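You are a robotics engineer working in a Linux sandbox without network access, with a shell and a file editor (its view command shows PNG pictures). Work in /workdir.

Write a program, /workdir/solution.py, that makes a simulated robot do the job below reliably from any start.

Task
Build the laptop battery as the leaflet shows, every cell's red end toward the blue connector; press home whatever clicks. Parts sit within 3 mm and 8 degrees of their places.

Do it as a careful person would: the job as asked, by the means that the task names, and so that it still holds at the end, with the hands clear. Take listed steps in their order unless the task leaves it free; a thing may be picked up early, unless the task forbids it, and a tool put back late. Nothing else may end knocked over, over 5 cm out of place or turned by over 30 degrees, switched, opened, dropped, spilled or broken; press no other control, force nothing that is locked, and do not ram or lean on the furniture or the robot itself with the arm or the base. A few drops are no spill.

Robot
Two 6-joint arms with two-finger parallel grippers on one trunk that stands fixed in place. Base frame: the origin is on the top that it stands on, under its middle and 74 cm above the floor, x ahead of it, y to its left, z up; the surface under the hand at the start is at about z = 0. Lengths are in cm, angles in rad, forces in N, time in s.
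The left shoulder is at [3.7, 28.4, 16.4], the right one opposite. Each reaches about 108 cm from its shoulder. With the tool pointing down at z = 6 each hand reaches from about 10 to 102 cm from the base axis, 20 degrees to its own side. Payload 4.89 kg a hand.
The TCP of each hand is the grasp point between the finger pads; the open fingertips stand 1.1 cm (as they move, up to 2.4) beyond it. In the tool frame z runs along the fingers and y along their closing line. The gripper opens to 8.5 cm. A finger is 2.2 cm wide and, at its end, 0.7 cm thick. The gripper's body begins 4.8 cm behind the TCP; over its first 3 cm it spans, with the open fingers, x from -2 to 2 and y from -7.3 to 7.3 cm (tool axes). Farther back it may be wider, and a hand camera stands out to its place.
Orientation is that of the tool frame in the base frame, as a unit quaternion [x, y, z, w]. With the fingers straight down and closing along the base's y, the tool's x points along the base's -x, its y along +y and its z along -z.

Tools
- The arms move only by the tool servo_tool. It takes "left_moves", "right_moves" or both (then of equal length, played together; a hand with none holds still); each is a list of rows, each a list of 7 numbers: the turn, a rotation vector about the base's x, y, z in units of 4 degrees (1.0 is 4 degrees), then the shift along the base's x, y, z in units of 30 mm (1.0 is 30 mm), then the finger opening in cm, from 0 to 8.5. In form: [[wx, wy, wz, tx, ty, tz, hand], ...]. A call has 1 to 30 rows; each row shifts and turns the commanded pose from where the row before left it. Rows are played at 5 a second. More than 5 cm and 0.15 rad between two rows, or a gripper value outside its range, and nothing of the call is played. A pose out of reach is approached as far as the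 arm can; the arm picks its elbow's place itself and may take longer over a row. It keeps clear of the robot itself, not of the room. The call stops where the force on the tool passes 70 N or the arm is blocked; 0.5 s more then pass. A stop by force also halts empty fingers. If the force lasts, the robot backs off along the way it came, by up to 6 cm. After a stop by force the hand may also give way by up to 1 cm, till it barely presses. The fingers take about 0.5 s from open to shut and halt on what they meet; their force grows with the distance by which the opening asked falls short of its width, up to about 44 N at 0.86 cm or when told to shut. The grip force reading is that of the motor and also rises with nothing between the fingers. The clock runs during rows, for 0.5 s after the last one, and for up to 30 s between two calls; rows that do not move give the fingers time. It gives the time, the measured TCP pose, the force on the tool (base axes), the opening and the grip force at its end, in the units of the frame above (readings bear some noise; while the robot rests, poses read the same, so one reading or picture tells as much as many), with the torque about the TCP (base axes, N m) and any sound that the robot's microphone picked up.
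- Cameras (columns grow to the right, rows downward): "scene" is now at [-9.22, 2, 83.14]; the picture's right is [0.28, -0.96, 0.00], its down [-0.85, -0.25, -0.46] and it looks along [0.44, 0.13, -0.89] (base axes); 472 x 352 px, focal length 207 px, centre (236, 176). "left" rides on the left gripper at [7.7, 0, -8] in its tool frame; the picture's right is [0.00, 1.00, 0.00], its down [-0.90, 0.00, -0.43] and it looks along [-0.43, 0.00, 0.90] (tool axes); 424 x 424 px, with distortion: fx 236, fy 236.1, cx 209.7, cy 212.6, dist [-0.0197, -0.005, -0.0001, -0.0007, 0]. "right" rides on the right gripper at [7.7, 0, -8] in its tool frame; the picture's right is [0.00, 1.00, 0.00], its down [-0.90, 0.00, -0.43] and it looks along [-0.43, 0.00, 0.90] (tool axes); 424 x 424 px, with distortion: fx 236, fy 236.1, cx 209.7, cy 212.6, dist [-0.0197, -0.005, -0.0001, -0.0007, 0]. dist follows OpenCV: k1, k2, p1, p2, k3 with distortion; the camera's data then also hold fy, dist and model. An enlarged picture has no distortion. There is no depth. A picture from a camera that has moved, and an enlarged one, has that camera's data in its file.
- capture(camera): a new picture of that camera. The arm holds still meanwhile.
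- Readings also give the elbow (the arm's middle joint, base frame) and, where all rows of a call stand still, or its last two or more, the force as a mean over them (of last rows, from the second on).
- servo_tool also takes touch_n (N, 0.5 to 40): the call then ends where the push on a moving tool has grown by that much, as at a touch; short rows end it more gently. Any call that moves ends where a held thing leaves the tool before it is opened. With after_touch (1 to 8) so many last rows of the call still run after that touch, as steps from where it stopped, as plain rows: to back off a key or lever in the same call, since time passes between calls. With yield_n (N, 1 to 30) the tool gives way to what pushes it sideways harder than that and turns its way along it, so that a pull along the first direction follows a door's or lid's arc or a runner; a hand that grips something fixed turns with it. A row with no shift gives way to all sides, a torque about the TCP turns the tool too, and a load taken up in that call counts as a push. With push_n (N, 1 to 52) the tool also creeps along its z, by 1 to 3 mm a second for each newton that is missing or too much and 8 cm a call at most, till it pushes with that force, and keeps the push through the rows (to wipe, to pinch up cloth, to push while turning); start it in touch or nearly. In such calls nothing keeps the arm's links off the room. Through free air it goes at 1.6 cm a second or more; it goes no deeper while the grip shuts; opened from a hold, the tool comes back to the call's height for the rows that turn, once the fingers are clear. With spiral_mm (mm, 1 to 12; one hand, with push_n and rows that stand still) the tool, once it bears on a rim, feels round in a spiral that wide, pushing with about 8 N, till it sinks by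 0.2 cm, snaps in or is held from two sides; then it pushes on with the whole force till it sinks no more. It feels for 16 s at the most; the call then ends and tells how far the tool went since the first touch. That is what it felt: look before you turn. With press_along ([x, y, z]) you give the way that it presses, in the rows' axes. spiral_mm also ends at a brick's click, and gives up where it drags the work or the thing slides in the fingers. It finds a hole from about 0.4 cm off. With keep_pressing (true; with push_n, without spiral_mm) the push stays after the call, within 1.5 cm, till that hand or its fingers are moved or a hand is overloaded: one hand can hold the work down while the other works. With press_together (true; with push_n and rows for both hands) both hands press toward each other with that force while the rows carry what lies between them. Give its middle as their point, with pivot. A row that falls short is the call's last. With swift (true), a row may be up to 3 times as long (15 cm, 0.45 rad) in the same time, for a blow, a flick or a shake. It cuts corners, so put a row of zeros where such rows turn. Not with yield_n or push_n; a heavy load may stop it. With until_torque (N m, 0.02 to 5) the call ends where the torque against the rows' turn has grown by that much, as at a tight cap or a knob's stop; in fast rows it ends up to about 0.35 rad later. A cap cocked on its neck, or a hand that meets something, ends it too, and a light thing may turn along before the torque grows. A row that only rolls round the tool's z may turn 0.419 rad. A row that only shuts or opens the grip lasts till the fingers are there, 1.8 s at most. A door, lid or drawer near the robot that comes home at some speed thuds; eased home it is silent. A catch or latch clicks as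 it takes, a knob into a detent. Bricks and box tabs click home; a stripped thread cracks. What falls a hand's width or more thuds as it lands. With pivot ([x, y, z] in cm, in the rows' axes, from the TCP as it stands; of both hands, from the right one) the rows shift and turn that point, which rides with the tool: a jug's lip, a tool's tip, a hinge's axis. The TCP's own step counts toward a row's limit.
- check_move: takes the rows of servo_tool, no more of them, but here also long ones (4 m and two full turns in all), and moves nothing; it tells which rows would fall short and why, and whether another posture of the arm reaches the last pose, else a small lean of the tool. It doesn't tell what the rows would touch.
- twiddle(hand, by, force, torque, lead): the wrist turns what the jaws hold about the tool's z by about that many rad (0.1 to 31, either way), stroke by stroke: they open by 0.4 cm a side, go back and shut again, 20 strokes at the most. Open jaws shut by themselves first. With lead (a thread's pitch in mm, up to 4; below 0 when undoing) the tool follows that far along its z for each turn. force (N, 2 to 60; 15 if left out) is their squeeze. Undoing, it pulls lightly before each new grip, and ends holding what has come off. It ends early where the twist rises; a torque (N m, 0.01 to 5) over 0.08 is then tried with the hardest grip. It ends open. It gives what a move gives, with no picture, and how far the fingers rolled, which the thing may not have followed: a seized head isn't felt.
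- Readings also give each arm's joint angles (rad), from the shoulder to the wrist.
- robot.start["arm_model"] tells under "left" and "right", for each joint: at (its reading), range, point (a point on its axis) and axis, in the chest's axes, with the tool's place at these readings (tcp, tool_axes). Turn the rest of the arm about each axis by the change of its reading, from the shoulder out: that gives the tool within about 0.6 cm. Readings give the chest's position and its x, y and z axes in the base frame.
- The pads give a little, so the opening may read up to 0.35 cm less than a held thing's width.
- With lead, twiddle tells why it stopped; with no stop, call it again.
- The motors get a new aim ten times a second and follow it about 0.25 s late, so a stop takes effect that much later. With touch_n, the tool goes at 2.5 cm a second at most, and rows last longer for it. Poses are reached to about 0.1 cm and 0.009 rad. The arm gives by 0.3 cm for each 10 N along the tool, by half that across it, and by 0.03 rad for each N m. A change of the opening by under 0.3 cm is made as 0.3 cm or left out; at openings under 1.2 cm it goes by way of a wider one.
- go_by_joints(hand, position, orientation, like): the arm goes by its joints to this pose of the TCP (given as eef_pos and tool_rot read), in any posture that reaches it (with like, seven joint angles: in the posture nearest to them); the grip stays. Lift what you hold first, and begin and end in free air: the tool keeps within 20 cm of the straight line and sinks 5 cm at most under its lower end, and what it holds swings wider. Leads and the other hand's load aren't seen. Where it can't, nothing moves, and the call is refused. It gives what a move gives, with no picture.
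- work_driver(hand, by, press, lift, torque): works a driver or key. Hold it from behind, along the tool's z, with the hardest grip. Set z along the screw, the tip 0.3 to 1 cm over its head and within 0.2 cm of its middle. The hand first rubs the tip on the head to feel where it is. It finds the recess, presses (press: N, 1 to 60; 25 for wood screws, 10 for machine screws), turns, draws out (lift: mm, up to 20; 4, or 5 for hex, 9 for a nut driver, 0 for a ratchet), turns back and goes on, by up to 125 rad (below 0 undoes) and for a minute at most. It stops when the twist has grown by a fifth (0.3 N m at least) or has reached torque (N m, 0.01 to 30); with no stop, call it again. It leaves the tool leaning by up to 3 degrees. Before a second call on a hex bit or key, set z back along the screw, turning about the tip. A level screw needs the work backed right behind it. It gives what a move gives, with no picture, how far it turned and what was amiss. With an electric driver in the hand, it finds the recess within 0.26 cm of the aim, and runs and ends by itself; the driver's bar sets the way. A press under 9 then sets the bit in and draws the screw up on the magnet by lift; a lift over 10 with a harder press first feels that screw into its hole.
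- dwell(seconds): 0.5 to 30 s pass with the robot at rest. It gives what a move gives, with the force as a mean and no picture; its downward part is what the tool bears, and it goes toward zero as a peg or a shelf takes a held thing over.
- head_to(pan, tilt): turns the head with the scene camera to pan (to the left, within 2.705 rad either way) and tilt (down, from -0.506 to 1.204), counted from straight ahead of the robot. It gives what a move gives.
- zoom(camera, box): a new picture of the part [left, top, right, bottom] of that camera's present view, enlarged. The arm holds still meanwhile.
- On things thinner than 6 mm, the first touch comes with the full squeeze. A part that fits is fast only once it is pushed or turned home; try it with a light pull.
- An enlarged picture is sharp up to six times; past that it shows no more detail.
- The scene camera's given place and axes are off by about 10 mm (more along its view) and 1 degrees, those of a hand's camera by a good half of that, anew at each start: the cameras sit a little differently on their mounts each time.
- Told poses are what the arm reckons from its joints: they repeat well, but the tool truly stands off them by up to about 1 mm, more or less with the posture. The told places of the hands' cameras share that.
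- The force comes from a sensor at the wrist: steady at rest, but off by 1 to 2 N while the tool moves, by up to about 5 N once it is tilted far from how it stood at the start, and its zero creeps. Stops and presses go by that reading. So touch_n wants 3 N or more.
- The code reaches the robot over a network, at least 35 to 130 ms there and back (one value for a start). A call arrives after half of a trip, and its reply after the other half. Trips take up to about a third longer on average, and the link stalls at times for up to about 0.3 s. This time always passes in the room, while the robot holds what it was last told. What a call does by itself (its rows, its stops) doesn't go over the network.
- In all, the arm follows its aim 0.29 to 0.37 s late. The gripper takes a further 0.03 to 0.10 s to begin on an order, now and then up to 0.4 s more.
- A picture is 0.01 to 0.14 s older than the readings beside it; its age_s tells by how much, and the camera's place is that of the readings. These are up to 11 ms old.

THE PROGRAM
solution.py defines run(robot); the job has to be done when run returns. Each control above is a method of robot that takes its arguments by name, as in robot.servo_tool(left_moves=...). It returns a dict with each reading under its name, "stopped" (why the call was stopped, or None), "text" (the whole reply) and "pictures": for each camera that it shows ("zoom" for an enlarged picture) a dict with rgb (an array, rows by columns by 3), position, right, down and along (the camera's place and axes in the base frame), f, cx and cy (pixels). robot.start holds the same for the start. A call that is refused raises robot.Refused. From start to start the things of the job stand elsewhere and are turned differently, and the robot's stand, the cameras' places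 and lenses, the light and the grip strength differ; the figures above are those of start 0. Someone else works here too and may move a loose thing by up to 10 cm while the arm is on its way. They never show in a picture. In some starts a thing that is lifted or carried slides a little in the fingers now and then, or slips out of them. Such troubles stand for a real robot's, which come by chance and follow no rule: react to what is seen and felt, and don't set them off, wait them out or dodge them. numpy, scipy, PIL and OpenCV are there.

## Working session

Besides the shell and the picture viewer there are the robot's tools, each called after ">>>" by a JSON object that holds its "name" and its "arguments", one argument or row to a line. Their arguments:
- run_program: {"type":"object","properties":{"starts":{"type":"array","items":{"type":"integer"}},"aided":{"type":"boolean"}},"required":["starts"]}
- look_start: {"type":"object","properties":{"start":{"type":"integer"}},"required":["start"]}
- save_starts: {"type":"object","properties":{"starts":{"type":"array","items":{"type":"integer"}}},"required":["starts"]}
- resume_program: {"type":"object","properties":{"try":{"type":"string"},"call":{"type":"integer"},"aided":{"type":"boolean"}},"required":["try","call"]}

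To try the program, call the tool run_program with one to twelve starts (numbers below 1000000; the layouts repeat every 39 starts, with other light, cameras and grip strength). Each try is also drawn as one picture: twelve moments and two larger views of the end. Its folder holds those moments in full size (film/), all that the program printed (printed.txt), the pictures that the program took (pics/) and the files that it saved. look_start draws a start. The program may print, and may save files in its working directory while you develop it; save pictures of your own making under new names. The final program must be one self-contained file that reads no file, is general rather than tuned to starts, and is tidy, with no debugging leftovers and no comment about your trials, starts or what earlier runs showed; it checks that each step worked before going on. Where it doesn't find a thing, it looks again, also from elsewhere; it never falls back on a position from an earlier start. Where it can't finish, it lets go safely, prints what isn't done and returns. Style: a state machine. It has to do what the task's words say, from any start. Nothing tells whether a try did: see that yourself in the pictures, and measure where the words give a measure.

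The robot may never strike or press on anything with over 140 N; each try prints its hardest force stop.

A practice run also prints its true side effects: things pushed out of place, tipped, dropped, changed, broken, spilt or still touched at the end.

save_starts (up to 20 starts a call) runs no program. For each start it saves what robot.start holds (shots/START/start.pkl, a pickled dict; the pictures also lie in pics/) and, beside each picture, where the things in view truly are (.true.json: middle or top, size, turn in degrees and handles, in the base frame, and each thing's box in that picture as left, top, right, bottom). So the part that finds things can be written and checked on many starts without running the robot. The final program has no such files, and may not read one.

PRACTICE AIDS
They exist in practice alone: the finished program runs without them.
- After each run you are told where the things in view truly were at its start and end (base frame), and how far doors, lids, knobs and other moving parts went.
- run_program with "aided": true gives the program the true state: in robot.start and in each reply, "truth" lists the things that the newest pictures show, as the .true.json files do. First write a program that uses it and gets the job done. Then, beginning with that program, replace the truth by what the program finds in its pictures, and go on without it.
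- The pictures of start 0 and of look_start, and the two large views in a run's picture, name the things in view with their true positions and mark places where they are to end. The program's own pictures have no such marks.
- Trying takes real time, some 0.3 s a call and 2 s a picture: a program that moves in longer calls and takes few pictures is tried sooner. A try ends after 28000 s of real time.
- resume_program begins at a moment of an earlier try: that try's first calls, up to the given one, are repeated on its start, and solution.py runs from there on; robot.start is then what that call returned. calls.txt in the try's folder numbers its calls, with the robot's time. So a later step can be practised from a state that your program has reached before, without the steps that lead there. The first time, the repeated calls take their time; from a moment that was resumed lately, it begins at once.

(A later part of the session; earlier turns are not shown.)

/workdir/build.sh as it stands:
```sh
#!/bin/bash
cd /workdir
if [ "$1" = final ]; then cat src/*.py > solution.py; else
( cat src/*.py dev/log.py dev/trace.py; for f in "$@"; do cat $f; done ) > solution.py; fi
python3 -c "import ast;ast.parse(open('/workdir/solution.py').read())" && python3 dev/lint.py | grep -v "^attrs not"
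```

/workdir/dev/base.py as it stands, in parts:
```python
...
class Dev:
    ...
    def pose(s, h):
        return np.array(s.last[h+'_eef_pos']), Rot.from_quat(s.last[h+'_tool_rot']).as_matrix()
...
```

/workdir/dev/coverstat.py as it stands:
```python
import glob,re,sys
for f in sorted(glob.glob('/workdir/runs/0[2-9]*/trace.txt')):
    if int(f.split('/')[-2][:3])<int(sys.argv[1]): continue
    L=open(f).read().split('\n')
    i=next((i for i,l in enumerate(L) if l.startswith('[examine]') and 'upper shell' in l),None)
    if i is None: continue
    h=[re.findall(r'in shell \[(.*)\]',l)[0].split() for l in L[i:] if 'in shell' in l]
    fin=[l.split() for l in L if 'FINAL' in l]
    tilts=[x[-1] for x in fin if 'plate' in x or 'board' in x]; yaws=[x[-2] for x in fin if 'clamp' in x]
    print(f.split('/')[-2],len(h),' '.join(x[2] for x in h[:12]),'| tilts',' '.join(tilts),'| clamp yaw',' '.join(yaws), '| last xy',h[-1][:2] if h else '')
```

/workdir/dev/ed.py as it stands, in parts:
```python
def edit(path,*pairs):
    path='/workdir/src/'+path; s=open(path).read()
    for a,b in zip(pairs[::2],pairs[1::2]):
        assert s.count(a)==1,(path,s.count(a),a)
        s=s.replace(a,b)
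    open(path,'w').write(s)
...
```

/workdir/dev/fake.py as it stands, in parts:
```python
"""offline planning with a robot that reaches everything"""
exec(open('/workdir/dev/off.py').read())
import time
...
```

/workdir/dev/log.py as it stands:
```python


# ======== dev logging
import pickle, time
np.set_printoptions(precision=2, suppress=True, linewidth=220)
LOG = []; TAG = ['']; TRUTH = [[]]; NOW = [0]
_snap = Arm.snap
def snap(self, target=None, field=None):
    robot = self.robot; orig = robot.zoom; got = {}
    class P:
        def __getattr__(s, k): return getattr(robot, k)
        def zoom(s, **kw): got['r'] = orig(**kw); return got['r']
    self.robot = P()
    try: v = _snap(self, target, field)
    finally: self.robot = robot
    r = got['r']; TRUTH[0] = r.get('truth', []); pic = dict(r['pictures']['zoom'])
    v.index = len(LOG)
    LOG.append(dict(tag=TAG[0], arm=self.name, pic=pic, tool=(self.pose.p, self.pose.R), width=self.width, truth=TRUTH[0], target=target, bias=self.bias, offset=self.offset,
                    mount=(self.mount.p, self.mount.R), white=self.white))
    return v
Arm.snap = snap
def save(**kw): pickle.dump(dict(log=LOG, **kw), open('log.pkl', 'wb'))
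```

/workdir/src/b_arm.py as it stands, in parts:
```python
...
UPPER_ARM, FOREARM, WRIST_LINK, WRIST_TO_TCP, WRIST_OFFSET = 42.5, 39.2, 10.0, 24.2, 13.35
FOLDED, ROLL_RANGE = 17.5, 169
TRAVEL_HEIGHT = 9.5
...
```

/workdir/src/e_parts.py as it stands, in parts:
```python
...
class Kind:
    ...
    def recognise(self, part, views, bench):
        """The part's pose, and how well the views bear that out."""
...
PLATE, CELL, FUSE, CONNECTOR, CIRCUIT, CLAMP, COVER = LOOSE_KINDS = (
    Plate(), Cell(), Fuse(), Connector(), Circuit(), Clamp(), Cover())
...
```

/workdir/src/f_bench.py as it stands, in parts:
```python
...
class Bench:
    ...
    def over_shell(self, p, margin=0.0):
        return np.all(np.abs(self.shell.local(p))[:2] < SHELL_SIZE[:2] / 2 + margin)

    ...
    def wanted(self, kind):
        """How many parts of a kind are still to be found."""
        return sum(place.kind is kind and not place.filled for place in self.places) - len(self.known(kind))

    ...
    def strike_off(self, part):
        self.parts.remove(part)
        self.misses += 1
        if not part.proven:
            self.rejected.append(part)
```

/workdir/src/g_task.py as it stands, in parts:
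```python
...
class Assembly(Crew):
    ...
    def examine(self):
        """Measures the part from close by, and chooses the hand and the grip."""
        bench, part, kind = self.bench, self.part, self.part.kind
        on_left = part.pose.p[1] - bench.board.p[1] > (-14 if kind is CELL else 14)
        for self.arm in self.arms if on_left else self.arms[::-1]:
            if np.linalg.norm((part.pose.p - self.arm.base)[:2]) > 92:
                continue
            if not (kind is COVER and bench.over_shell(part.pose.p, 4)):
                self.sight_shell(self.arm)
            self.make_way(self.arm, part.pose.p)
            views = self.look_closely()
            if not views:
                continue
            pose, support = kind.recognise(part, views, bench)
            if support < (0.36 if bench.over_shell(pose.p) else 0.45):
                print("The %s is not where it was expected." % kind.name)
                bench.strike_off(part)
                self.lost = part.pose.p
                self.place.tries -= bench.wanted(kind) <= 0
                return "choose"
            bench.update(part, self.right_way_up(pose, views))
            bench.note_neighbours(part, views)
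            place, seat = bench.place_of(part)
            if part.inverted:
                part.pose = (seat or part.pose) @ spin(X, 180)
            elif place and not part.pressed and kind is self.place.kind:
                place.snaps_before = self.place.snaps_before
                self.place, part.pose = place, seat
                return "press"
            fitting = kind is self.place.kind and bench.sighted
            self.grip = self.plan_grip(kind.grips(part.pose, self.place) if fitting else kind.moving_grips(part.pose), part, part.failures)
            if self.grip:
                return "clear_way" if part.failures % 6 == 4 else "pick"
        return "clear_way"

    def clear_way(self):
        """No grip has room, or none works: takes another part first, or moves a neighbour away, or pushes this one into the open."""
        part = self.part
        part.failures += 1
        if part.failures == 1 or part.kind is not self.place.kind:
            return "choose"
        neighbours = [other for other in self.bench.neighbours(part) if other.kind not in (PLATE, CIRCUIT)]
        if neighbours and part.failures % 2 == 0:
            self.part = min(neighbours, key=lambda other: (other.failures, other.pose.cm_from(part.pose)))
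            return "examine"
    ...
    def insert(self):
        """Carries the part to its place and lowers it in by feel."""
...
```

```bash
cd /workdir; python3 dev/coverstat.py 49 2>&1 | tail -20; grep -v "^\[\|^   " runs/049_start178/trace.txt | uniq -c; for s in 167 168 169 170 171 172 173 174 175 177; do echo == $s; grep -v "^\[\|^   " runs/049_start$s/trace.txt | uniq -c | cut -c1-150; done
```

```text
049_start167 1 0.16 | tilts 0 0 0 0 0 | clamp yaw 1.0 0.0 0.0 | last xy ['-0.01', '0.02']
049_start168 2 1. 0.15 | tilts 0 0 0 0 0 | clamp yaw 0.0 0.0 0.0 | last xy ['-0.01', '-0.01']
049_start169 1 0.11 | tilts 0 0 0 0 0 | clamp yaw 0.0 0.0 0.0 | last xy ['-0.06', '-0.02']
049_start170 5 0.55 1.06 0.99 0.75 0.12 | tilts 0 0 0 0 0 | clamp yaw 0.0 0.0 0.0 | last xy ['0.14', '-0.03']
049_start171 1 0.19 | tilts 0 0 0 0 0 | clamp yaw 0.0 0.0 0.0 | last xy ['0.', '0.03']
049_start172 2 0.95 0.15 | tilts 0 0 0 0 0 | clamp yaw 0.0 0.0 0.0 | last xy ['0.', '-0.05']
049_start173 1 0.05 | tilts 0 0 0 0 0 | clamp yaw 0.0 0.0 0.0 | last xy ['0.03', '-0.02']
049_start174 1 0.17 | tilts 0 0 0 0 0 | clamp yaw 0.0 0.0 0.0 | last xy ['-0.01', '-0.01']
049_start175 6 0.96 1.05 0.97 0.97 0.95 0.15 | tilts 0 0 0 0 0 | clamp yaw 0.0 0.0 0.0 | last xy ['-0.', '-0.05']
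049_start177 10 0.99 1. 1.02 0.62 1.13 1.01 0.58 1.18 1. 0.17 | tilts 0 0 0 0 0 | clamp yaw 0.0 -1.0 0.0 | last xy ['-0.13', '-0.04']
049_start178 1 0.13 | tilts 0 0 0 0 0 | clamp yaw 0.0 0.0 0.0 | last xy ['0.01', '-0.04']
      1 pick: the cell seems to have moved
      1 The cell is not where it was expected.
      1 pick: the cell seems to have moved
      3 The cell clamp is not where it was expected.
      1 The battery is built.
== 167
      1 The cell clamp is not where it was expected.
      1 The battery is built.
== 168
      1 pick: the cell seems to have moved
      1 The cell is not where it was expected.
      1 The protection board is not where it was expected.
      1 The battery is built.
== 169
      1 The battery is built.
== 170
      1 The battery is built.
== 171
      1 The thermal fuse is not where it was expected.
      1 The battery is built.
== 172
      1 The battery is built.
== 173
      1 pick: the part slipped out of the fingers
      1 The thermal fuse is not where it was expected.
      1 The cell clamp is not where it was expected.
      1 The battery is built.
== 174
      1 The battery is built.
== 175
      1 The battery is built.
== 177
      1 The thermal fuse is not where it was expected.
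      1 The cell clamp is not where it was expected.
      1 The battery is built.
```

```bash
cd /workdir; cat > /tmp/e1.py <<'EOF'
import sys; sys.path.insert(0,'/workdir/dev')
from ed import edit
edit('b_arm.py', 'FOLDED, ROLL_RANGE = 17.5, 169', 'FOLDED, SPAN, ROLL_RANGE = 17.5, 92, 169')
edit('g_task.py',
'''        on_left = part.pose.p[1] - bench.board.p[1] > (-14 if kind is CELL else 14)
        for self.arm in self.arms if on_left else self.arms[::-1]:
            if np.linalg.norm((part.pose.p - self.arm.base)[:2]) > 92:
''',
'''        on_left, seen = part.pose.p[1] - bench.board.p[1] > (-14 if kind is CELL else 14), False
        for self.arm in self.arms if on_left else self.arms[::-1]:
            if np.linalg.norm((part.pose.p - self.arm.base)[:2]) > SPAN:
''',
'''            pose, support = kind.recognise(part, views, bench)
            if support < (0.36 if bench.over_shell(pose.p) else 0.45):
                print("The %s is not where it was expected." % kind.name)
                bench.strike_off(part)
                self.lost = part.pose.p
                self.place.tries -= bench.wanted(kind) <= 0
                return "choose"
            bench.update''',
'''            pose, support = kind.recognise(part, views, bench)
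            if support < (0.36 if bench.over_shell(pose.p) else 0.45):
                return "miss"
            seen, self.lost = True, None
            bench.update''',
'''                return "clear_way" if part.failures % 6 == 4 else "pick"
        return "clear_way"
''',
'''                return "clear_way" if part.failures % 6 == 4 else "pick"
        return "clear_way" if seen or part.proven else "miss"

    def miss(self):
        """Strikes off a part that doesn't show where it was expected; a false sighting does not count as a try."""
        bench, part = self.bench, self.part
        print("The %s is not where it was expected." % part.kind.name)
        bench.strike_off(part)
        self.lost = part.pose.p if self.lost is None else self.lost
        self.place.tries -= bench.wanted(part.kind) <= 0
        return "choose"
''')
EOF
python3 /tmp/e1.py; ./build.sh; cat dev/trace.py | head -120
```

```text
unused globals []
attrs never used []
lines 2562 longest 145
import traceback, copy, sys, os
STATES='survey calibrate take_stock sound search choose examine clear_way nudge pick hand_over set_aside insert press check prop_up inspect straighten recover leave'.split()
LIMIT=[3000]; ASM=[None]; CALLS=[0]; T0=time.time()
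KEY={'cell':'green battery','upper shell':'upper battery','lower shell':'lower battery'}
def _near(kind,p):
    T=[t for t in TRUTH[0] if KEY.get(kind.name,kind.name) in t['name']]
    return min(T,key=lambda t:np.linalg.norm(np.array(t['centre'])-p)) if T else None
def _truth(kind,p):
    t=_near(kind,p)
    return 'T%s y%d t%d'%(t['centre'],t.get('yaw'),t.get('tilt')) if t else ''
FITS=[]; DEPTH=[0]
_fit=fit
def fit(kind,start,views,spread,frame=np.eye(3),reach=0.5):
    pose,s=_fit(kind,start,views,spread,frame,reach)
    FITS.append(dict(state=TAG[0],kind=kind.name,start=(start.p,start.R),views=[v.index for v in views],spread=spread,frame=frame,reach=reach,pose=(pose.p,pose.R),support=s))
    if not DEPTH[0]:
        d=frame.T@(pose.p-start.p); w=np.degrees(frame.T@rotvec(pose.R@start.R.T))
        print('   #%d %s v%s sup %.2f %s y%.1f t%.1f d%s w%s %s'%(len(FITS)-1,kind.name[-9:],[v.index for v in views],s,pose.p,bearing(pose.R[:,0]),angle_between(pose.R[:,2],UP),d,w.round(1),_truth(kind,pose.p)))
    return pose,s
def _quiet(cls,name,show):
    f=cls.__dict__[name]
    def g(self,*a,**k):
        DEPTH[0]+=1
        try: r=f(self,*a,**k)
        finally: DEPTH[0]-=1
        if not DEPTH[0]: show(self,r,a)
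        return r
    setattr(cls,name,g)
def _showfit(word):
    return lambda s,r,a:print('   %s %s v%s #%d sup %.2f %s y%.1f t%.1f R2%s %s'%(word,s.name[-9:],[v.index for v in a[1]],len(FITS)-1,r[1],r[0].p,bearing(r[0].R[:,0]),angle_between(r[0].R[:,2],UP),r[0].R[2],_truth(s,r[0].p)))
_quiet(Kind,'recognise',_showfit('recognise'))
_quiet(StandingPlate,'measure',_showfit('standing'))
_quiet(Bench,'take_in',lambda s,r,a:print('   take_in v%d'%a[0].index,{k.name[-5:]:s.wanted(k) for k in LOOSE_KINDS if s.wanted(k)}))
_feel=Arm.feel
def feel(self,goal,*a,**k):
    r=_feel(self,goal,*a,**k); asm=ASM[0]
    gap=' in shell %s'%(asm.bench.shell@asm.place.seat).local(self.part_pose.p) if TAG[0]=='insert' and self.grip else ''
    if r or TAG[0]!='pick': print('   feel',a,'touch' if r else 'free','left',self.pose.p-goal.p,'F',self.force,'w',self.width,gap)
    return r
Arm.feel=feel
_mv=Arm.move
def mv(self,*stops,**k):
    try: return _mv(self,*stops,**k)
    except Trouble as t:
        if 'fell short' in str(t): print('   SHORT goal',stops[-1].p,stops[-1].R[:,2],'pose',self.pose.p,'deg %.1f'%self.pose.degrees_from(stops[-1]),'elbow %.1f roll %d'%(self.elbow_room(self.pose),self.roll(self.pose)),'F',self.force)
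        raise
Arm.move=mv
_push=Arm.push
def push(self,*a):
    z=self.pose.p[2]; n=self.snaps; _push(self,*a); print('   push snaps',self.snaps-n,'F',self.force,'dz %.2f'%(self.pose.p[2]-z))
Arm.push=push
_read=Arm.read
def read(self,reply):
    _read(self,reply); NOW[0]=reply.get('t',0)
    for l in reply['text'].split('\n'):
        if not l.startswith(('t:','left','right','chest','head','stops so far')) and 'as much as was asked' not in l: print('   !!',l[:200],'t=%.1f'%NOW[0],self.pose.p)
Arm.read=read
_mount=solve_mount
def solve_mount(arm,sightings,shell):
    r=_mount(arm,sightings,shell); print('   mount',arm.name,[len(c) for _,c in sightings],'rms %.3f'%r[1],r[0].p,'y%.2f'%bearing(r[0].R[:,0])); return r
_ms=measure_shell
def measure_shell(views,shell):
    r=_ms(views,shell); T=[t for t in TRUTH[0] if 'lower battery' in t['name']]
    FITS.append(dict(state=TAG[0],kind='lower shell',start=(shell.p,shell.R),views=[v.index for v in views],pose=(r.p,r.R) if r else None))
    print('   shell v%d'%views[0].index,'%s y%.2f d%s'%(r.p,bearing(r.R[:,0]),shell.local(r.p)[:2]) if r else None,T[0]['centre'] if T else ''); return r
_plan=Crew.plan_grip
def plan_grip(self,*a):
    t=time.time(); g=_plan(self,*a)
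    print('   plan',self.arm.name,'%s cost %.1f open %.2f roll %d z%s%s'%(g.purpose,g.cost,g.opening,self.arm.roll(g.tool),g.tool.R[:,2],' grounded'*bool(g.grounded)) if g else None,'%.1fs'%(time.time()-t)); return g
Crew.plan_grip=plan_grip
_hold=Crew.check_hold
def check_hold(self,*a):
    arm=self.arm; before=arm.part_pose; r=_hold(self,*a); t=_near(self.part.kind,before.p)
    if t: print('   HOLD %s truth-expected (tool axes) %s tilt %d; taken %s'%(self.part.kind.name[-9:],(np.array(t['centre'])-before.p)@arm.pose.R,t['tilt'],(arm.part_pose.p-before.p)@arm.pose.R))
    return r
Crew.check_hold=check_hold
_take=Crew.take
def take(self,grip):
    try: _take(self,grip)
    finally: print('   take w %.2f (%.2f)'%(self.arm.width,grip.width),'F',self.arm.force)
Crew.take=take
LAST={}
def verdict(asm):
    sh=[t for t in TRUTH[0] if 'lower battery' in t['name']]
    if not sh: return
    S=flat_pose(np.array(sh[0]['centre'])*(1,1,0)+(0,0,1),sh[0]['yaw'])
    for i,pl in enumerate(asm.bench.places):
        t=_near(pl.kind,S(pl.seat.p))
        if t and np.linalg.norm(S.local(t['centre'])-pl.seat.p)<1.5:
            LAST[i]=(S.local(t['centre'])-pl.seat.p,wrap(t['yaw']-sh[0]['yaw'],360 if pl.kind.twins==(0,) else 180),t['tilt'])
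_snap2=Arm.snap
def snap2(self,*a,**k):
    v=_snap2(self,*a,**k)
    if ASM[0].bench: verdict(ASM[0])
    return v
Arm.snap=snap2
def _state(name):
    f=getattr(Assembly,name)
    def g(self):
        TAG[0]=name
        if time.time()-T0>LIMIT[0]: raise KeyboardInterrupt
        if name not in('choose',): print('[%s] t=%.0f call=%d %s'%(name,NOW[0],CALLS[0],('%s %s'%(self.place.kind.name,self.place.seat.p[:2])) if self.place and name in('examine','search') else ''),flush=True)
        if name=='choose': checkpoint(self)
        try: r=f(self)
        except (Trouble,self.left.robot.Refused): raise
        except Exception:
            print('EXC '+traceback.format_exc()[-900:].replace('\n','\n   ')); raise
        if name=='take_stock':
            print('   leaflet',self.bench.leaflet.p,self.bench.leaflet_width,'clutter',[c.pose.p for c in self.bench.clutter],'offset',self.right.offset)
            print('   '+'; '.join('%s %s %d'%(p.kind.name[-5:],p.pose.p.round(1),bearing(p.pose.R[:,0])) for p in self.bench.parts))
        if name=='press': print('   heights',np.array(self.heights),'snapped',self.snapped)
        return after(self,name,r)
    setattr(Assembly,name,g)
for n in STATES: _state(n)
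def checkpoint(asm): pass
def after(asm,name,r): return r
START=int(os.getcwd().split('start')[-1]) if 'start' in os.getcwd() else -1
class Counted:
    def __init__(s,r): s._r=r
    def __getattr__(s,k):
```

```bash
cd /workdir; sed -i "s/examine clear_way nudge/examine miss clear_way nudge/" dev/trace.py; ./build.sh; cp -r src /tmp/src_v10
```

```text
unused globals []
attrs never used []
lines 2562 longest 145
```

>>> {"name": "run_program", "arguments": {
  "starts": [176,179,180,181,182,183,195,196,197,198,199,200],
  "aided": true
}}

```text
start 176: the program ran to its end; ended at 1216 s after 949 calls; force stops 0; side effects: none; picture: runs/050_start176/film.png
truly, at the start (base frame, cm): green battery cell middle [19.4, 29.3, 1.9], turned 169.0 degrees; green battery cell middle [17.2, -2.8, 1.9], turned -68.0 degrees; green battery cell middle [23.2, 36.6, 2.0], turned -119.0 degrees; green battery cell middle [40.0, 25.6, 1.9], turned -113.0 degrees; green battery cell middle [27.0, 20.2, 1.9], turned 177.0 degrees; green battery cell middle [33.6, 23.7, 1.9], turned -90.0 degrees; protection board middle [21.8, 5.5, 2.0], turned -90.0 degrees; connector block middle [36.5, -11.7, 1.6], turned 146.0 degrees; thermal fuse middle [42.6, -32.8, 0.4], turned -28.0 degrees; upper battery shell middle [39.5, 5.5, 1.8], turned -90.0 degrees; battery leaflet middle [56.8, 7.0, 13.3], turned -87.0 degrees; lower battery shell middle [29.8, 5.5, 2.2], turned -90.0 degrees; grey job board middle [30.3, 5.5, 1.0], turned -90.0 degrees
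truly, at the end (base frame, cm): green battery cell middle [28.5, 13.3, 2.1], turned -90.0 degrees; connector block middle [30.5, -5.3, 2.5], turned -90.0 degrees; upper battery shell middle [29.9, 5.6, 2.8], turned -90.0 degrees
real 1401 s | 16 seen, off: [] | 6 notes: The cell clamp is not where it was expected. | The upper shell is not where it was expected. | The upper shell is not where it was expected. | The battery is built.

start 179: the program ran to its end; ended at 1171 s after 932 calls; force stops 0; side effects: none; picture: runs/050_start179/film.png
truly, at the start (base frame, cm): green battery cell middle [44.2, 36.2, 1.9], turned -109.0 degrees; green battery cell middle [44.2, 26.2, 1.9], turned -131.0 degrees; green battery cell middle [51.3, 34.8, 0.9], turned 93.0 degrees; cell clamp middle [36.5, -7.5, 2.0], turned -82.0 degrees; cell clamp middle [36.5, -12.7, 2.0], turned -100.0 degrees; cell clamp middle [36.5, -17.9, 2.0], turned -86.0 degrees; connector block middle [49.5, -10.6, 1.2], turned -3.0 degrees; thermal fuse middle [48.4, -21.6, 1.4], turned -20.0 degrees; upper battery shell middle [44.6, 8.9, 1.8], turned 79.0 degrees; battery leaflet middle [62.5, 11.7, 13.3], turned -89.0 degrees; lower battery shell middle [34.8, 10.5, 2.2], turned -90.0 degrees; grey job board middle [35.3, 10.5, 1.0], turned -90.0 degrees; orange cloth middle [33.8, -48.1, 1.7], its own corners [[31.4, -44.2, 0.1], [26.1, -51.9, 0.3], [36.8, -56.6, 0.1], [44.6, -39.0, 0.1]], 29% lying open
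truly, at the end (base frame, cm): green battery cell middle [33.5, 18.4, 2.1], turned -90.0 degrees; green battery cell middle [35.7, 18.3, 2.1], turned -90.0 degrees; green battery cell middle [33.5, 4.4, 2.1], turned -90.0 degrees; connector block middle [35.4, -0.3, 2.5], turned -90.0 degrees; upper battery shell middle [34.8, 10.5, 2.8], turned -90.0 degrees
real 1355 s | 16 seen, off: [] | 3 notes: The cell clamp is not where it was expected. | The cell clamp is not where it was expected. | The battery is built.

start 180: the program ran to its end; ended at 1774 s after 1300 calls; force stops 0; side effects: none; picture: runs/050_start180/film.png
truly, at the start (base frame, cm): contact plate middle [28.3, -12.0, 1.9], turned -90.0 degrees; contact plate middle [28.3, -15.8, 1.9], turned -90.0 degrees; contact plate middle [28.3, -19.6, 1.9], turned -90.0 degrees; contact plate middle [28.3, -23.4, 1.9], turned -90.0 degrees; green battery cell middle [43.8, 39.9, 1.8], turned -83.0 degrees; green battery cell middle [32.8, 19.5, 1.9], turned -15.0 degrees; green battery cell middle [42.3, 20.4, 1.9], turned 11.0 degrees; protection board middle [26.8, 5.5, 2.0], turned -90.0 degrees; cell clamp middle [36.5, -12.5, 2.0], turned -82.0 degrees; cell clamp middle [36.5, -17.7, 2.0], turned -100.0 degrees; cell clamp middle [36.5, -22.9, 2.0], turned -86.0 degrees; connector block middle [47.5, -13.1, 1.6], turned 30.0 degrees; thermal fuse middle [57.4, -28.1, 0.4], turned 78.0 degrees; upper battery shell middle [44.5, 5.5, 1.8], turned -90.0 degrees; battery leaflet middle [61.4, -2.2, 13.3], turned -87.0 degrees; lower battery shell middle [34.8, 5.5, 2.2], turned -90.0 degrees
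truly, at the end (base frame, cm): green battery cell middle [33.8, -0.4, 2.1], turned -90.0 degrees; green battery cell middle [36.0, 13.5, 2.1], turned -90.0 degrees; green battery cell middle [36.0, -0.4, 2.1], turned -90.0 degrees; connector block middle [35.8, -5.2, 2.5], turned -90.0 degrees; upper battery shell middle [35.2, 5.6, 2.8], turned -90.0 degrees
real 2375 s | 17 seen, off: ['1:plate[0. 0. 0.] y0 t11', '16:shell[-0.4  0.   0.2] y0 t1'] | 4 notes: insert: the left arm fell short | board moved [34.76  5.52  1.04] [35.21  5.53  1.04] -89.68004535858394 | The upper shell is not home. | The battery is built.

start 181: the program ran to its end; ended at 1235 s after 994 calls; force stops 0; side effects: none; picture: runs/050_start181/film.png
truly, at the start (base frame, cm): green battery cell middle [29.4, 42.5, 2.0], turned -144.0 degrees; green battery cell middle [38.7, 44.0, 1.9], turned 88.0 degrees; green battery cell middle [33.2, 28.7, 1.9], turned -90.0 degrees; green battery cell middle [43.6, 38.5, 1.9], turned 111.0 degrees; green battery cell middle [44.5, 27.2, 1.9], turned -68.0 degrees; protection board middle [26.8, 10.5, 2.0], turned -90.0 degrees; cell clamp middle [36.5, -7.5, 2.0], turned -82.0 degrees; cell clamp middle [36.5, -12.7, 2.0], turned -100.0 degrees; cell clamp middle [36.5, -17.9, 2.0], turned -86.0 degrees; connector block middle [40.4, -4.0, 1.6], turned 47.0 degrees; thermal fuse middle [42.6, -31.4, 0.4], turned -30.0 degrees; upper battery shell middle [44.5, 10.5, 1.8], turned -90.0 degrees; battery leaflet middle [62.7, 11.2, 13.3], turned -90.0 degrees; lower battery shell middle [34.8, 10.5, 2.2], turned -90.0 degrees; grey job board middle [35.3, 10.5, 1.0], turned -90.0 degrees
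truly, at the end (base frame, cm): green battery cell middle [33.6, 11.5, 2.1], turned -90.0 degrees; green battery cell middle [35.9, 18.3, 2.1], turned -90.0 degrees; green battery cell middle [35.9, 4.6, 2.1], turned -90.0 degrees; green battery cell middle [35.8, 11.4, 2.1], turned -90.0 degrees; connector block middle [35.6, -0.3, 2.5], turned 90.0 degrees; upper battery shell middle [35.0, 10.6, 2.8], turned -90.0 degrees
real 1468 s | 16 seen, off: [] | 2 notes: The thermal fuse is not where it was expected. | The battery is built.

start 182: the program ran to its end; ended at 1240 s after 1009 calls; force stops 0; side effects: none; picture: runs/050_start182/film.png
truly, at the start (base frame, cm): green battery cell middle [53.1, 36.6, 0.9], turned 115.0 degrees; green battery cell middle [34.4, 27.3, 2.1], turned -97.0 degrees; cell clamp middle [31.5, -12.5, 2.0], turned -82.0 degrees; cell clamp middle [31.5, -17.7, 2.0], turned -100.0 degrees; cell clamp middle [31.5, -22.9, 2.0], turned -86.0 degrees; connector block middle [41.7, -11.6, 1.6], turned 112.0 degrees; thermal fuse middle [40.2, -23.8, 1.4], turned -74.0 degrees; upper battery shell middle [39.5, 5.5, 1.8], turned -90.0 degrees; battery leaflet middle [56.5, 3.5, 13.3], turned -87.0 degrees; lower battery shell middle [29.8, 5.5, 2.2], turned -90.0 degrees; grey job board middle [30.3, 5.5, 1.0], turned -90.0 degrees; orange cloth middle [28.8, -53.1, 1.7], its own corners [[26.4, -49.2, 0.1], [21.1, -56.9, 0.3], [31.8, -61.6, 0.1], [39.6, -44.0, 0.1]], 29% lying open
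truly, at the end (base frame, cm): green battery cell middle [28.6, -0.4, 2.1], turned -90.0 degrees; green battery cell middle [30.8, -0.5, 2.1], turned -90.0 degrees; connector block middle [30.5, -5.3, 2.5], turned -89.0 degrees; upper battery shell middle [29.9, 5.6, 2.8], turned -90.0 degrees
real 1445 s | 16 seen, off: [] | 7 notes: The cell is not where it was expected. | The thermal fuse is not where it was expected. | The cell clamp is not where it was expected. | The battery is built.

start 183: the program ran to its end; ended at 1374 s after 1006 calls; force stops 0; side effects: none; picture: runs/050_start183/film.png
truly, at the start (base frame, cm): green battery cell middle [47.6, 28.6, 1.9], turned -127.0 degrees; connector block middle [47.2, -7.7, 1.6], turned -103.0 degrees; thermal fuse middle [56.0, -15.3, 0.4], turned 158.0 degrees; upper battery shell middle [44.5, 10.5, 1.8], turned -90.0 degrees; battery leaflet middle [62.1, 12.4, 13.3], turned -88.0 degrees; lower battery shell middle [34.8, 10.5, 2.2], turned -90.0 degrees; grey job board middle [35.3, 10.5, 1.0], turned -90.0 degrees
truly, at the end (base frame, cm): green battery cell middle [35.8, 11.4, 2.1], turned -90.0 degrees; connector block middle [35.5, -0.3, 2.5], turned -90.0 degrees; upper battery shell middle [34.9, 10.6, 2.8], turned -90.0 degrees
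real 1593 s | 16 seen, off: [] | 3 notes: pick: the part slipped out of the fingers | The cell clamp is not where it was expected. | The battery is built.

start 195: the program ran to its end; ended at 1114 s after 891 calls; force stops 0; side effects: none; picture: runs/050_start195/film.png
truly, at the start (base frame, cm): green battery cell middle [22.8, 23.7, 1.9], turned 90.0 degrees; green battery cell middle [42.9, 32.9, 1.9], turned 113.0 degrees; green battery cell middle [28.2, 23.7, 1.9], turned -90.0 degrees; green battery cell middle [22.6, 34.4, 2.1], turned -61.0 degrees; green battery cell middle [33.6, 23.7, 1.9], turned -90.0 degrees; protection board middle [21.8, 5.5, 2.0], turned -90.0 degrees; connector block middle [42.4, -8.7, 1.6], turned 77.0 degrees; thermal fuse middle [42.3, -28.1, 1.4], turned -35.0 degrees; upper battery shell middle [39.5, 5.5, 1.8], turned -90.0 degrees; battery leaflet middle [56.2, 3.6, 13.3], turned -91.0 degrees; lower battery shell middle [29.8, 5.5, 2.2], turned -90.0 degrees; grey job board middle [30.3, 5.5, 1.0], turned -90.0 degrees
truly, at the end (base frame, cm): green battery cell middle [28.4, 6.5, 2.1], turned -90.0 degrees; connector block middle [30.4, -5.3, 2.5], turned 90.0 degrees; upper battery shell middle [29.8, 5.6, 2.8], turned -90.0 degrees
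real 1276 s | 16 seen, off: [] | 2 notes: The thermal fuse is not where it was expected. | The battery is built.

start 196: the program ran to its end; ended at 1208 s after 984 calls; force stops 0; side effects: none; picture: runs/050_start196/film.png
truly, at the start (base frame, cm): upper battery shell middle [39.5, 5.5, 1.8], turned -90.0 degrees; battery leaflet middle [56.8, -2.1, 13.3], turned -91.0 degrees; orange cloth middle [28.8, -53.1, 1.7], its own corners [[26.4, -49.2, 0.1], [21.1, -56.9, 0.3], [31.8, -61.6, 0.1], [39.6, -44.0, 0.1]], 29% lying open
truly, at the end (base frame, cm): connector block middle [30.5, -5.3, 2.5], turned 90.0 degrees; upper battery shell middle [29.8, 5.6, 2.8], turned -90.0 degrees
real 1454 s | 16 seen, off: [] | 2 notes: The cell clamp is not where it was expected. | The battery is built.

start 197: the program ran to its end; ended at 1455 s after 1158 calls; force stops 0; side effects: none; picture: runs/050_start197/film.png
truly, at the start (base frame, cm): green battery cell middle [40.7, 31.7, 1.9], turned -36.0 degrees; green battery cell middle [47.0, 7.2, 0.9], turned 92.0 degrees; cell clamp middle [31.5, -12.5, 2.0], turned -82.0 degrees; cell clamp middle [31.5, -17.7, 2.0], turned -100.0 degrees; cell clamp middle [31.5, -22.9, 2.0], turned -86.0 degrees; connector block middle [41.7, -13.7, 1.6], turned 141.0 degrees; thermal fuse middle [45.0, -27.5, 0.7], turned 96.0 degrees; upper battery shell middle [38.2, 1.3, 1.8], turned -90.0 degrees; battery leaflet middle [57.6, 2.5, 13.3], turned -88.0 degrees; orange cloth middle [28.8, -53.1, 1.7], its own corners [[26.4, -49.2, 0.1], [21.1, -56.9, 0.3], [31.8, -61.6, 0.1], [39.6, -44.0, 0.1]], 29% lying open; lower battery shell middle [29.8, 5.5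, 2.2], turned -90.0 degrees; grey job board middle [30.3, 5.5, 1.0], turned -90.0 degrees
truly, at the end (base frame, cm): green battery cell middle [28.5, 13.3, 2.1], turned -90.0 degrees; green battery cell middle [30.8, 6.4, 2.1], turned -90.0 degrees; connector block middle [30.5, -5.3, 2.5], turned -90.0 degrees; upper battery shell middle [29.9, 5.6, 2.8], turned -90.0 degrees
real 1702 s | 16 seen, off: [] | 5 notes: The cell is not where it was expected. | pick: the fingers missed the cell | recover: the part slipped out of the fingers | The battery is built.

start 198: the program ran to its end; ended at 1201 s after 953 calls; force stops 0; side effects: none; picture: runs/050_start198/film.png
truly, at the start (base frame, cm): green battery cell middle [45.7, 35.4, 1.9], turned 155.0 degrees; green battery cell middle [44.1, 40.9, 1.9], turned -14.0 degrees; green battery cell middle [33.2, 28.7, 1.9], turned -90.0 degrees; green battery cell middle [38.2, 53.3, 0.9], turned 164.0 degrees; green battery cell middle [43.0, 27.4, 1.9], turned 19.0 degrees; cell clamp middle [36.5, -7.5, 2.0], turned -82.0 degrees; cell clamp middle [36.5, -12.7, 2.0], turned -100.0 degrees; cell clamp middle [36.5, -17.9, 2.0], turned -86.0 degrees; connector block middle [46.5, -7.6, 1.6], turned 40.0 degrees; thermal fuse middle [46.7, -23.4, 1.4], turned 153.0 degrees; upper battery shell middle [44.5, 10.5, 1.8], turned -90.0 degrees; battery leaflet middle [61.3, 6.7, 13.3], turned -90.0 degrees; lower battery shell middle [34.8, 10.5, 2.2], turned -90.0 degrees; grey job board middle [35.3, 10.5, 1.0], turned -90.0 degrees
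truly, at the end (base frame, cm): green battery cell middle [35.8, 4.5, 2.1], turned -91.0 degrees; green battery cell middle [33.6, 18.3, 2.1], turned -90.0 degrees; green battery cell middle [35.8, 18.3, 2.1], turned -90.0 degrees; green battery cell middle [33.5, 4.5, 2.1], turned -90.0 degrees; green battery cell middle [35.7, 11.4, 2.1], turned -90.0 degrees; connector block middle [35.5, -0.3, 2.5], turned -90.0 degrees; upper battery shell middle [34.9, 10.6, 2.8], turned -90.0 degrees
real 1433 s | 16 seen, off: [] | 4 notes: pick: the cell seems to have moved | The cell is not where it was expected. | The thermal fuse is not where it was expected. | The battery is built.

start 199: the program ran to its end; ended at 1302 s after 1021 calls; force stops 0; side effects: none; picture: runs/050_start199/film.png
truly, at the start (base frame, cm): green battery cell middle [47.5, 42.0, 1.9], turned -177.0 degrees; green battery cell middle [22.3, -1.9, 1.9], turned -78.0 degrees; green battery cell middle [21.0, 31.7, 1.7], turned -15.0 degrees; green battery cell middle [46.2, 31.8, 1.9], turned 160.0 degrees; green battery cell middle [42.2, 27.0, 1.9], turned -14.0 degrees; protection board middle [26.8, 10.5, 2.0], turned -90.0 degrees; cell clamp middle [36.5, -7.5, 2.0], turned -82.0 degrees; cell clamp middle [36.5, -12.7, 2.0], turned -100.0 degrees; cell clamp middle [36.5, -17.9, 2.0], turned -86.0 degrees; connector block middle [50.5, -4.6, 1.1], turned -10.0 degrees; thermal fuse middle [55.5, -13.9, 0.4], turned -20.0 degrees; upper battery shell middle [44.5, 10.5, 1.8], turned -90.0 degrees; battery leaflet middle [61.3, 10.5, 13.3], turned -90.0 degrees; lower battery shell middle [34.8, 10.5, 2.2], turned -90.0 degrees; grey job board middle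 [35.3, 10.5, 1.0], turned -90.0 degrees
truly, at the end (base frame, cm): green battery cell middle [33.5, 11.5, 2.1], turned -90.0 degrees; green battery cell middle [35.7, 4.7, 2.1], turned -90.0 degrees; green battery cell middle [35.7, 11.5, 2.1], turned -90.0 degrees; connector block middle [35.5, -0.3, 2.5], turned -90.0 degrees; upper battery shell middle [34.9, 10.6, 2.8], turned -90.0 degrees
real 1483 s | 16 seen, off: [] | 4 notes: pick: the thermal fuse seems to have moved | The thermal fuse is not where it was expected. | The cell clamp is not where it was expected. | The battery is built.

start 200: the program ran to its end; ended at 1208 s after 982 calls; force stops 0; side effects: none; picture: runs/050_start200/film.png
truly, at the start (base frame, cm): green battery cell middle [32.5, 42.9, 1.9], turned -159.0 degrees; green battery cell middle [45.5, 42.9, 1.9], turned -26.0 degrees; green battery cell middle [40.6, 32.2, 1.9], turned 122.0 degrees; connector block middle [47.1, -9.2, 1.6], turned 118.0 degrees; thermal fuse middle [47.5, -20.2, 1.4], turned -1.0 degrees; upper battery shell middle [44.5, 10.5, 1.8], turned -90.0 degrees; battery leaflet middle [61.2, 3.4, 13.3], turned -91.0 degrees; lower battery shell middle [34.8, 10.5, 2.2], turned -90.0 degrees; grey job board middle [35.3, 10.5, 1.0], turned -90.0 degrees
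truly, at the end (base frame, cm): green battery cell middle [33.5, 18.3, 2.1], turned -90.0 degrees; green battery cell middle [33.6, 4.5, 2.1], turned -90.0 degrees; green battery cell middle [35.7, 11.4, 2.1], turned -90.0 degrees; connector block middle [35.5, -0.3, 2.5], turned -90.0 degrees; upper battery shell middle [34.9, 10.6, 2.8], turned -90.0 degrees
real 1411 s | 16 seen, off: [] | 2 notes: The cell clamp is not where it was expected. | The battery is built.
```

```bash
cd /workdir; grep -n "fell short\|board moved\|not home\|SHORT" runs/050_start180/trace.txt; awk '/fell short/{f=NR} {a[NR]=$0} END{for(i=f-25;i<=f+30;i++)print a[i]}' runs/050_start180/trace.txt | cut -c1-200
```

```text
333:   SHORT goal [37.22  6.48  6.37] [ 0.  0. -1.] pose [37.41  6.49  6.71] deg 0.5 elbow 20.8 roll -57 F [ 3.9  0.2 15.3]
334:insert: the left arm fell short
400:board moved [34.76  5.52  1.04] [35.21  5.53  1.04] -89.68004535858394
501:The upper shell is not home.
   recognise ion board v[144, 145] #552 sup 0.56 [27.58  5.51  1.1 ] y-89.7 t75.9 R2[-0.01  0.97  0.24] T[26.8, 5.5, 2.0] y-90 t0
   upright v146 6.3 scale 99 top way [-0.97 -0.01  0.24] end [27.65 -0.5   1.21]
   upright v147 6.0 scale 100 top way [-0.97 -0.01  0.24] end [27.59 11.5   1.29]
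   take_in v144 {'board': -1, 'clamp': -1}
   plan left move cost 12.0 open 2.92 roll -48 z[-0.    0.01 -1.  ] grounded 1.9s
[pick] t=1015 call=747 
   #555 ion board v[148] sup 0.44 [27.41  5.34  1.1 ] y-89.9 t75.9 d[-0.18 -0.16  0.  ] w[ 0.   0.  -0.2] T[26.8, 5.5, 2.0] y-90 t0
   feel (4,) touch left [ 0.03 -0.09  0.46] F [-0.1 -0.4  1. ] w 2.92 
   take w 0.32 (1.92) F [-8.7 -1.6  4.9]
[set_aside] t=1030 call=755 
   spots 4 failures 0
   take_in v149 {'board': -1, 'clamp': -1}
   feel (4,) touch left [0.05 0.08 0.21] F [ 0.1 -0.6  1. ] w 0.32 
[examine] t=1047 call=763 protection board [-0.89  2.37]
   recognise ion board v[150, 151] #592 sup 0.80 [43.8  29.75  1.96] y89.4 t0.0 R2[-0.  0.  1.] T[43.8, 29.7, 2.0] y90 t0
   take_in v150 {'board': -1, 'clamp': -1}
   plan left fit cost 0.0 open 1.30 roll 87 z[-0. -0. -1.] 0.8s
[pick] t=1052 call=770 
   #593 ion board v[152] sup 0.87 [43.76 29.76  1.96] y89.7 t0.1 d[-0.04  0.01  0.  ] w[0.  0.  0.2] T[43.8, 29.7, 2.0] y90 t0
   take w 0.32 (0.30) F [-0.4 -0.3  0.8]
[insert] t=1065 call=777 
   #607 ion board v[153] sup 0.58 [37.21  6.37  4.56] y-90.2 t0.1 d[-0.    0.02 -0.  ] w[0.1 0.1 0.2] T[37.2, 6.4, 4.6] y-90 t1
   #608 ion board v[153] sup 0.59 [37.21  6.37  4.57] y-90.2 t0.1 d[ 0.    0.02 -0.01] w[0.1 0.2 0.2] T[37.2, 6.4, 4.6] y-90 t1
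   HOLD ion board truth-expected (tool axes) [-0.06 -0.02 -0.05] tilt 1; taken [-0.09 -0.03 -0.01]
   SHORT goal [37.22  6.48  6.37] [ 0.  0. -1.] pose [37.41  6.49  6.71] deg 0.5 elbow 20.8 roll -57 F [ 3.9  0.2 15.3]
insert: the left arm fell short
[recover] t=1076 call=783 
   feel (20,) free left [-0.08  0.09 -0.37] F [-0.3 -0.1  0.2] w 0.36 
[set_aside] t=1080 call=786 
   spots 8 failures 0
   take_in v154 {'board': -1, 'clamp': -1}
   feel (4,) touch left [ 0.01 -0.03  0.45] F [0.  0.3 1.1] w 0.32 
[examine] t=1095 call=796 protection board [-0.89  2.37]
   shell v155 [35.16  5.62  1.04] y-90.06 d[-0.03  0.3 ] 
   recognise ion board v[157, 158] #646 sup 0.75 [24.84 -5.44  2.01] y-89.9 t0.0 R2[-0.  0.  1.] T[24.9, -5.4, 2.0] y-90 t0
   take_in v157 {'board': -1, 'clamp': -1}
   plan right fit cost 0.0 open 1.30 roll 46 z[ 0.  0. -1.] 1.2s
[pick] t=1109 call=811 
   #647 ion board v[159] sup 0.90 [24.81 -5.42  2.01] y-89.9 t0.0 d[-0.04  0.02  0.  ] w[ 0.   0.  -0.1] T[24.9, -5.4, 2.0] y-90 t0
   take w 0.36 (0.30) F [ 0.3 -0.2  0.4]
[insert] t=1123 call=818 
   #661 ion board v[160] sup 0.67 [37.53  6.46  4.56] y-89.7 t0.8 d[-0.01 -0.01 -0.01] w[-0.  -0.7  0.1] T[37.6, 6.5, 4.5] y-90 t2
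   #662 ion board v[160] sup 0.63 [37.53  6.44  4.2 ] y-89.5 t5.2 d[ 0.02 -0.01  0.34] w[-0.  -5.1 -0.1] T[37.6, 6.5, 4.5] y-90 t2
   HOLD ion board truth-expected (tool axes) [-0.02 -0.1   0.06] tilt 2; taken [ 0.02 -0.02  0.01]
   feel (4,) free left [-0.04  0.   -0.01] F [-0.5  0.   1. ] w 0.32  in shell [-0.   -0.02  0.24]
[press] t=1140 call=830 
   feel (5,) touch left [ 0.03 -0.04  0.66] F [0.  0.5 1.8] w 0.0 
   feel (5,) touch left [0.03 0.02 0.69] F [-0.1  0.4  1.5] w 0.0 
   heights [-0.04 -0.01] snapped False
[check] t=1153 call=838 
   shell v161 [35.01  5.6   1.04] y-89.92 d[ 0.02 -0.15] 
   #677 ion board v[163] sup 0.91 [37.39  6.53  2.19] y-89.9 t0.1 d[-0.04  0.02  0.  ] w[-0.1 -0.   0. ] T[37.4, 6.5, 2.2] y-90 t0
[examine] t=1161 call=847 cell clamp [-5.78 -0.25]
   recognise ell clamp v[164, 165] #690 sup 0.96 [ 36.83 -12.46   2.02] y-81.9 t0.0 R2[-0.  0.  1.] T[36.8, -12.5, 2.0] y-82 t0
   take_in v164 {'board': -1, 'clamp': -1}
   plan right fit cost 0.0 open 2.70 roll -17 z[ 0.  0. -1.] 1.2s
```

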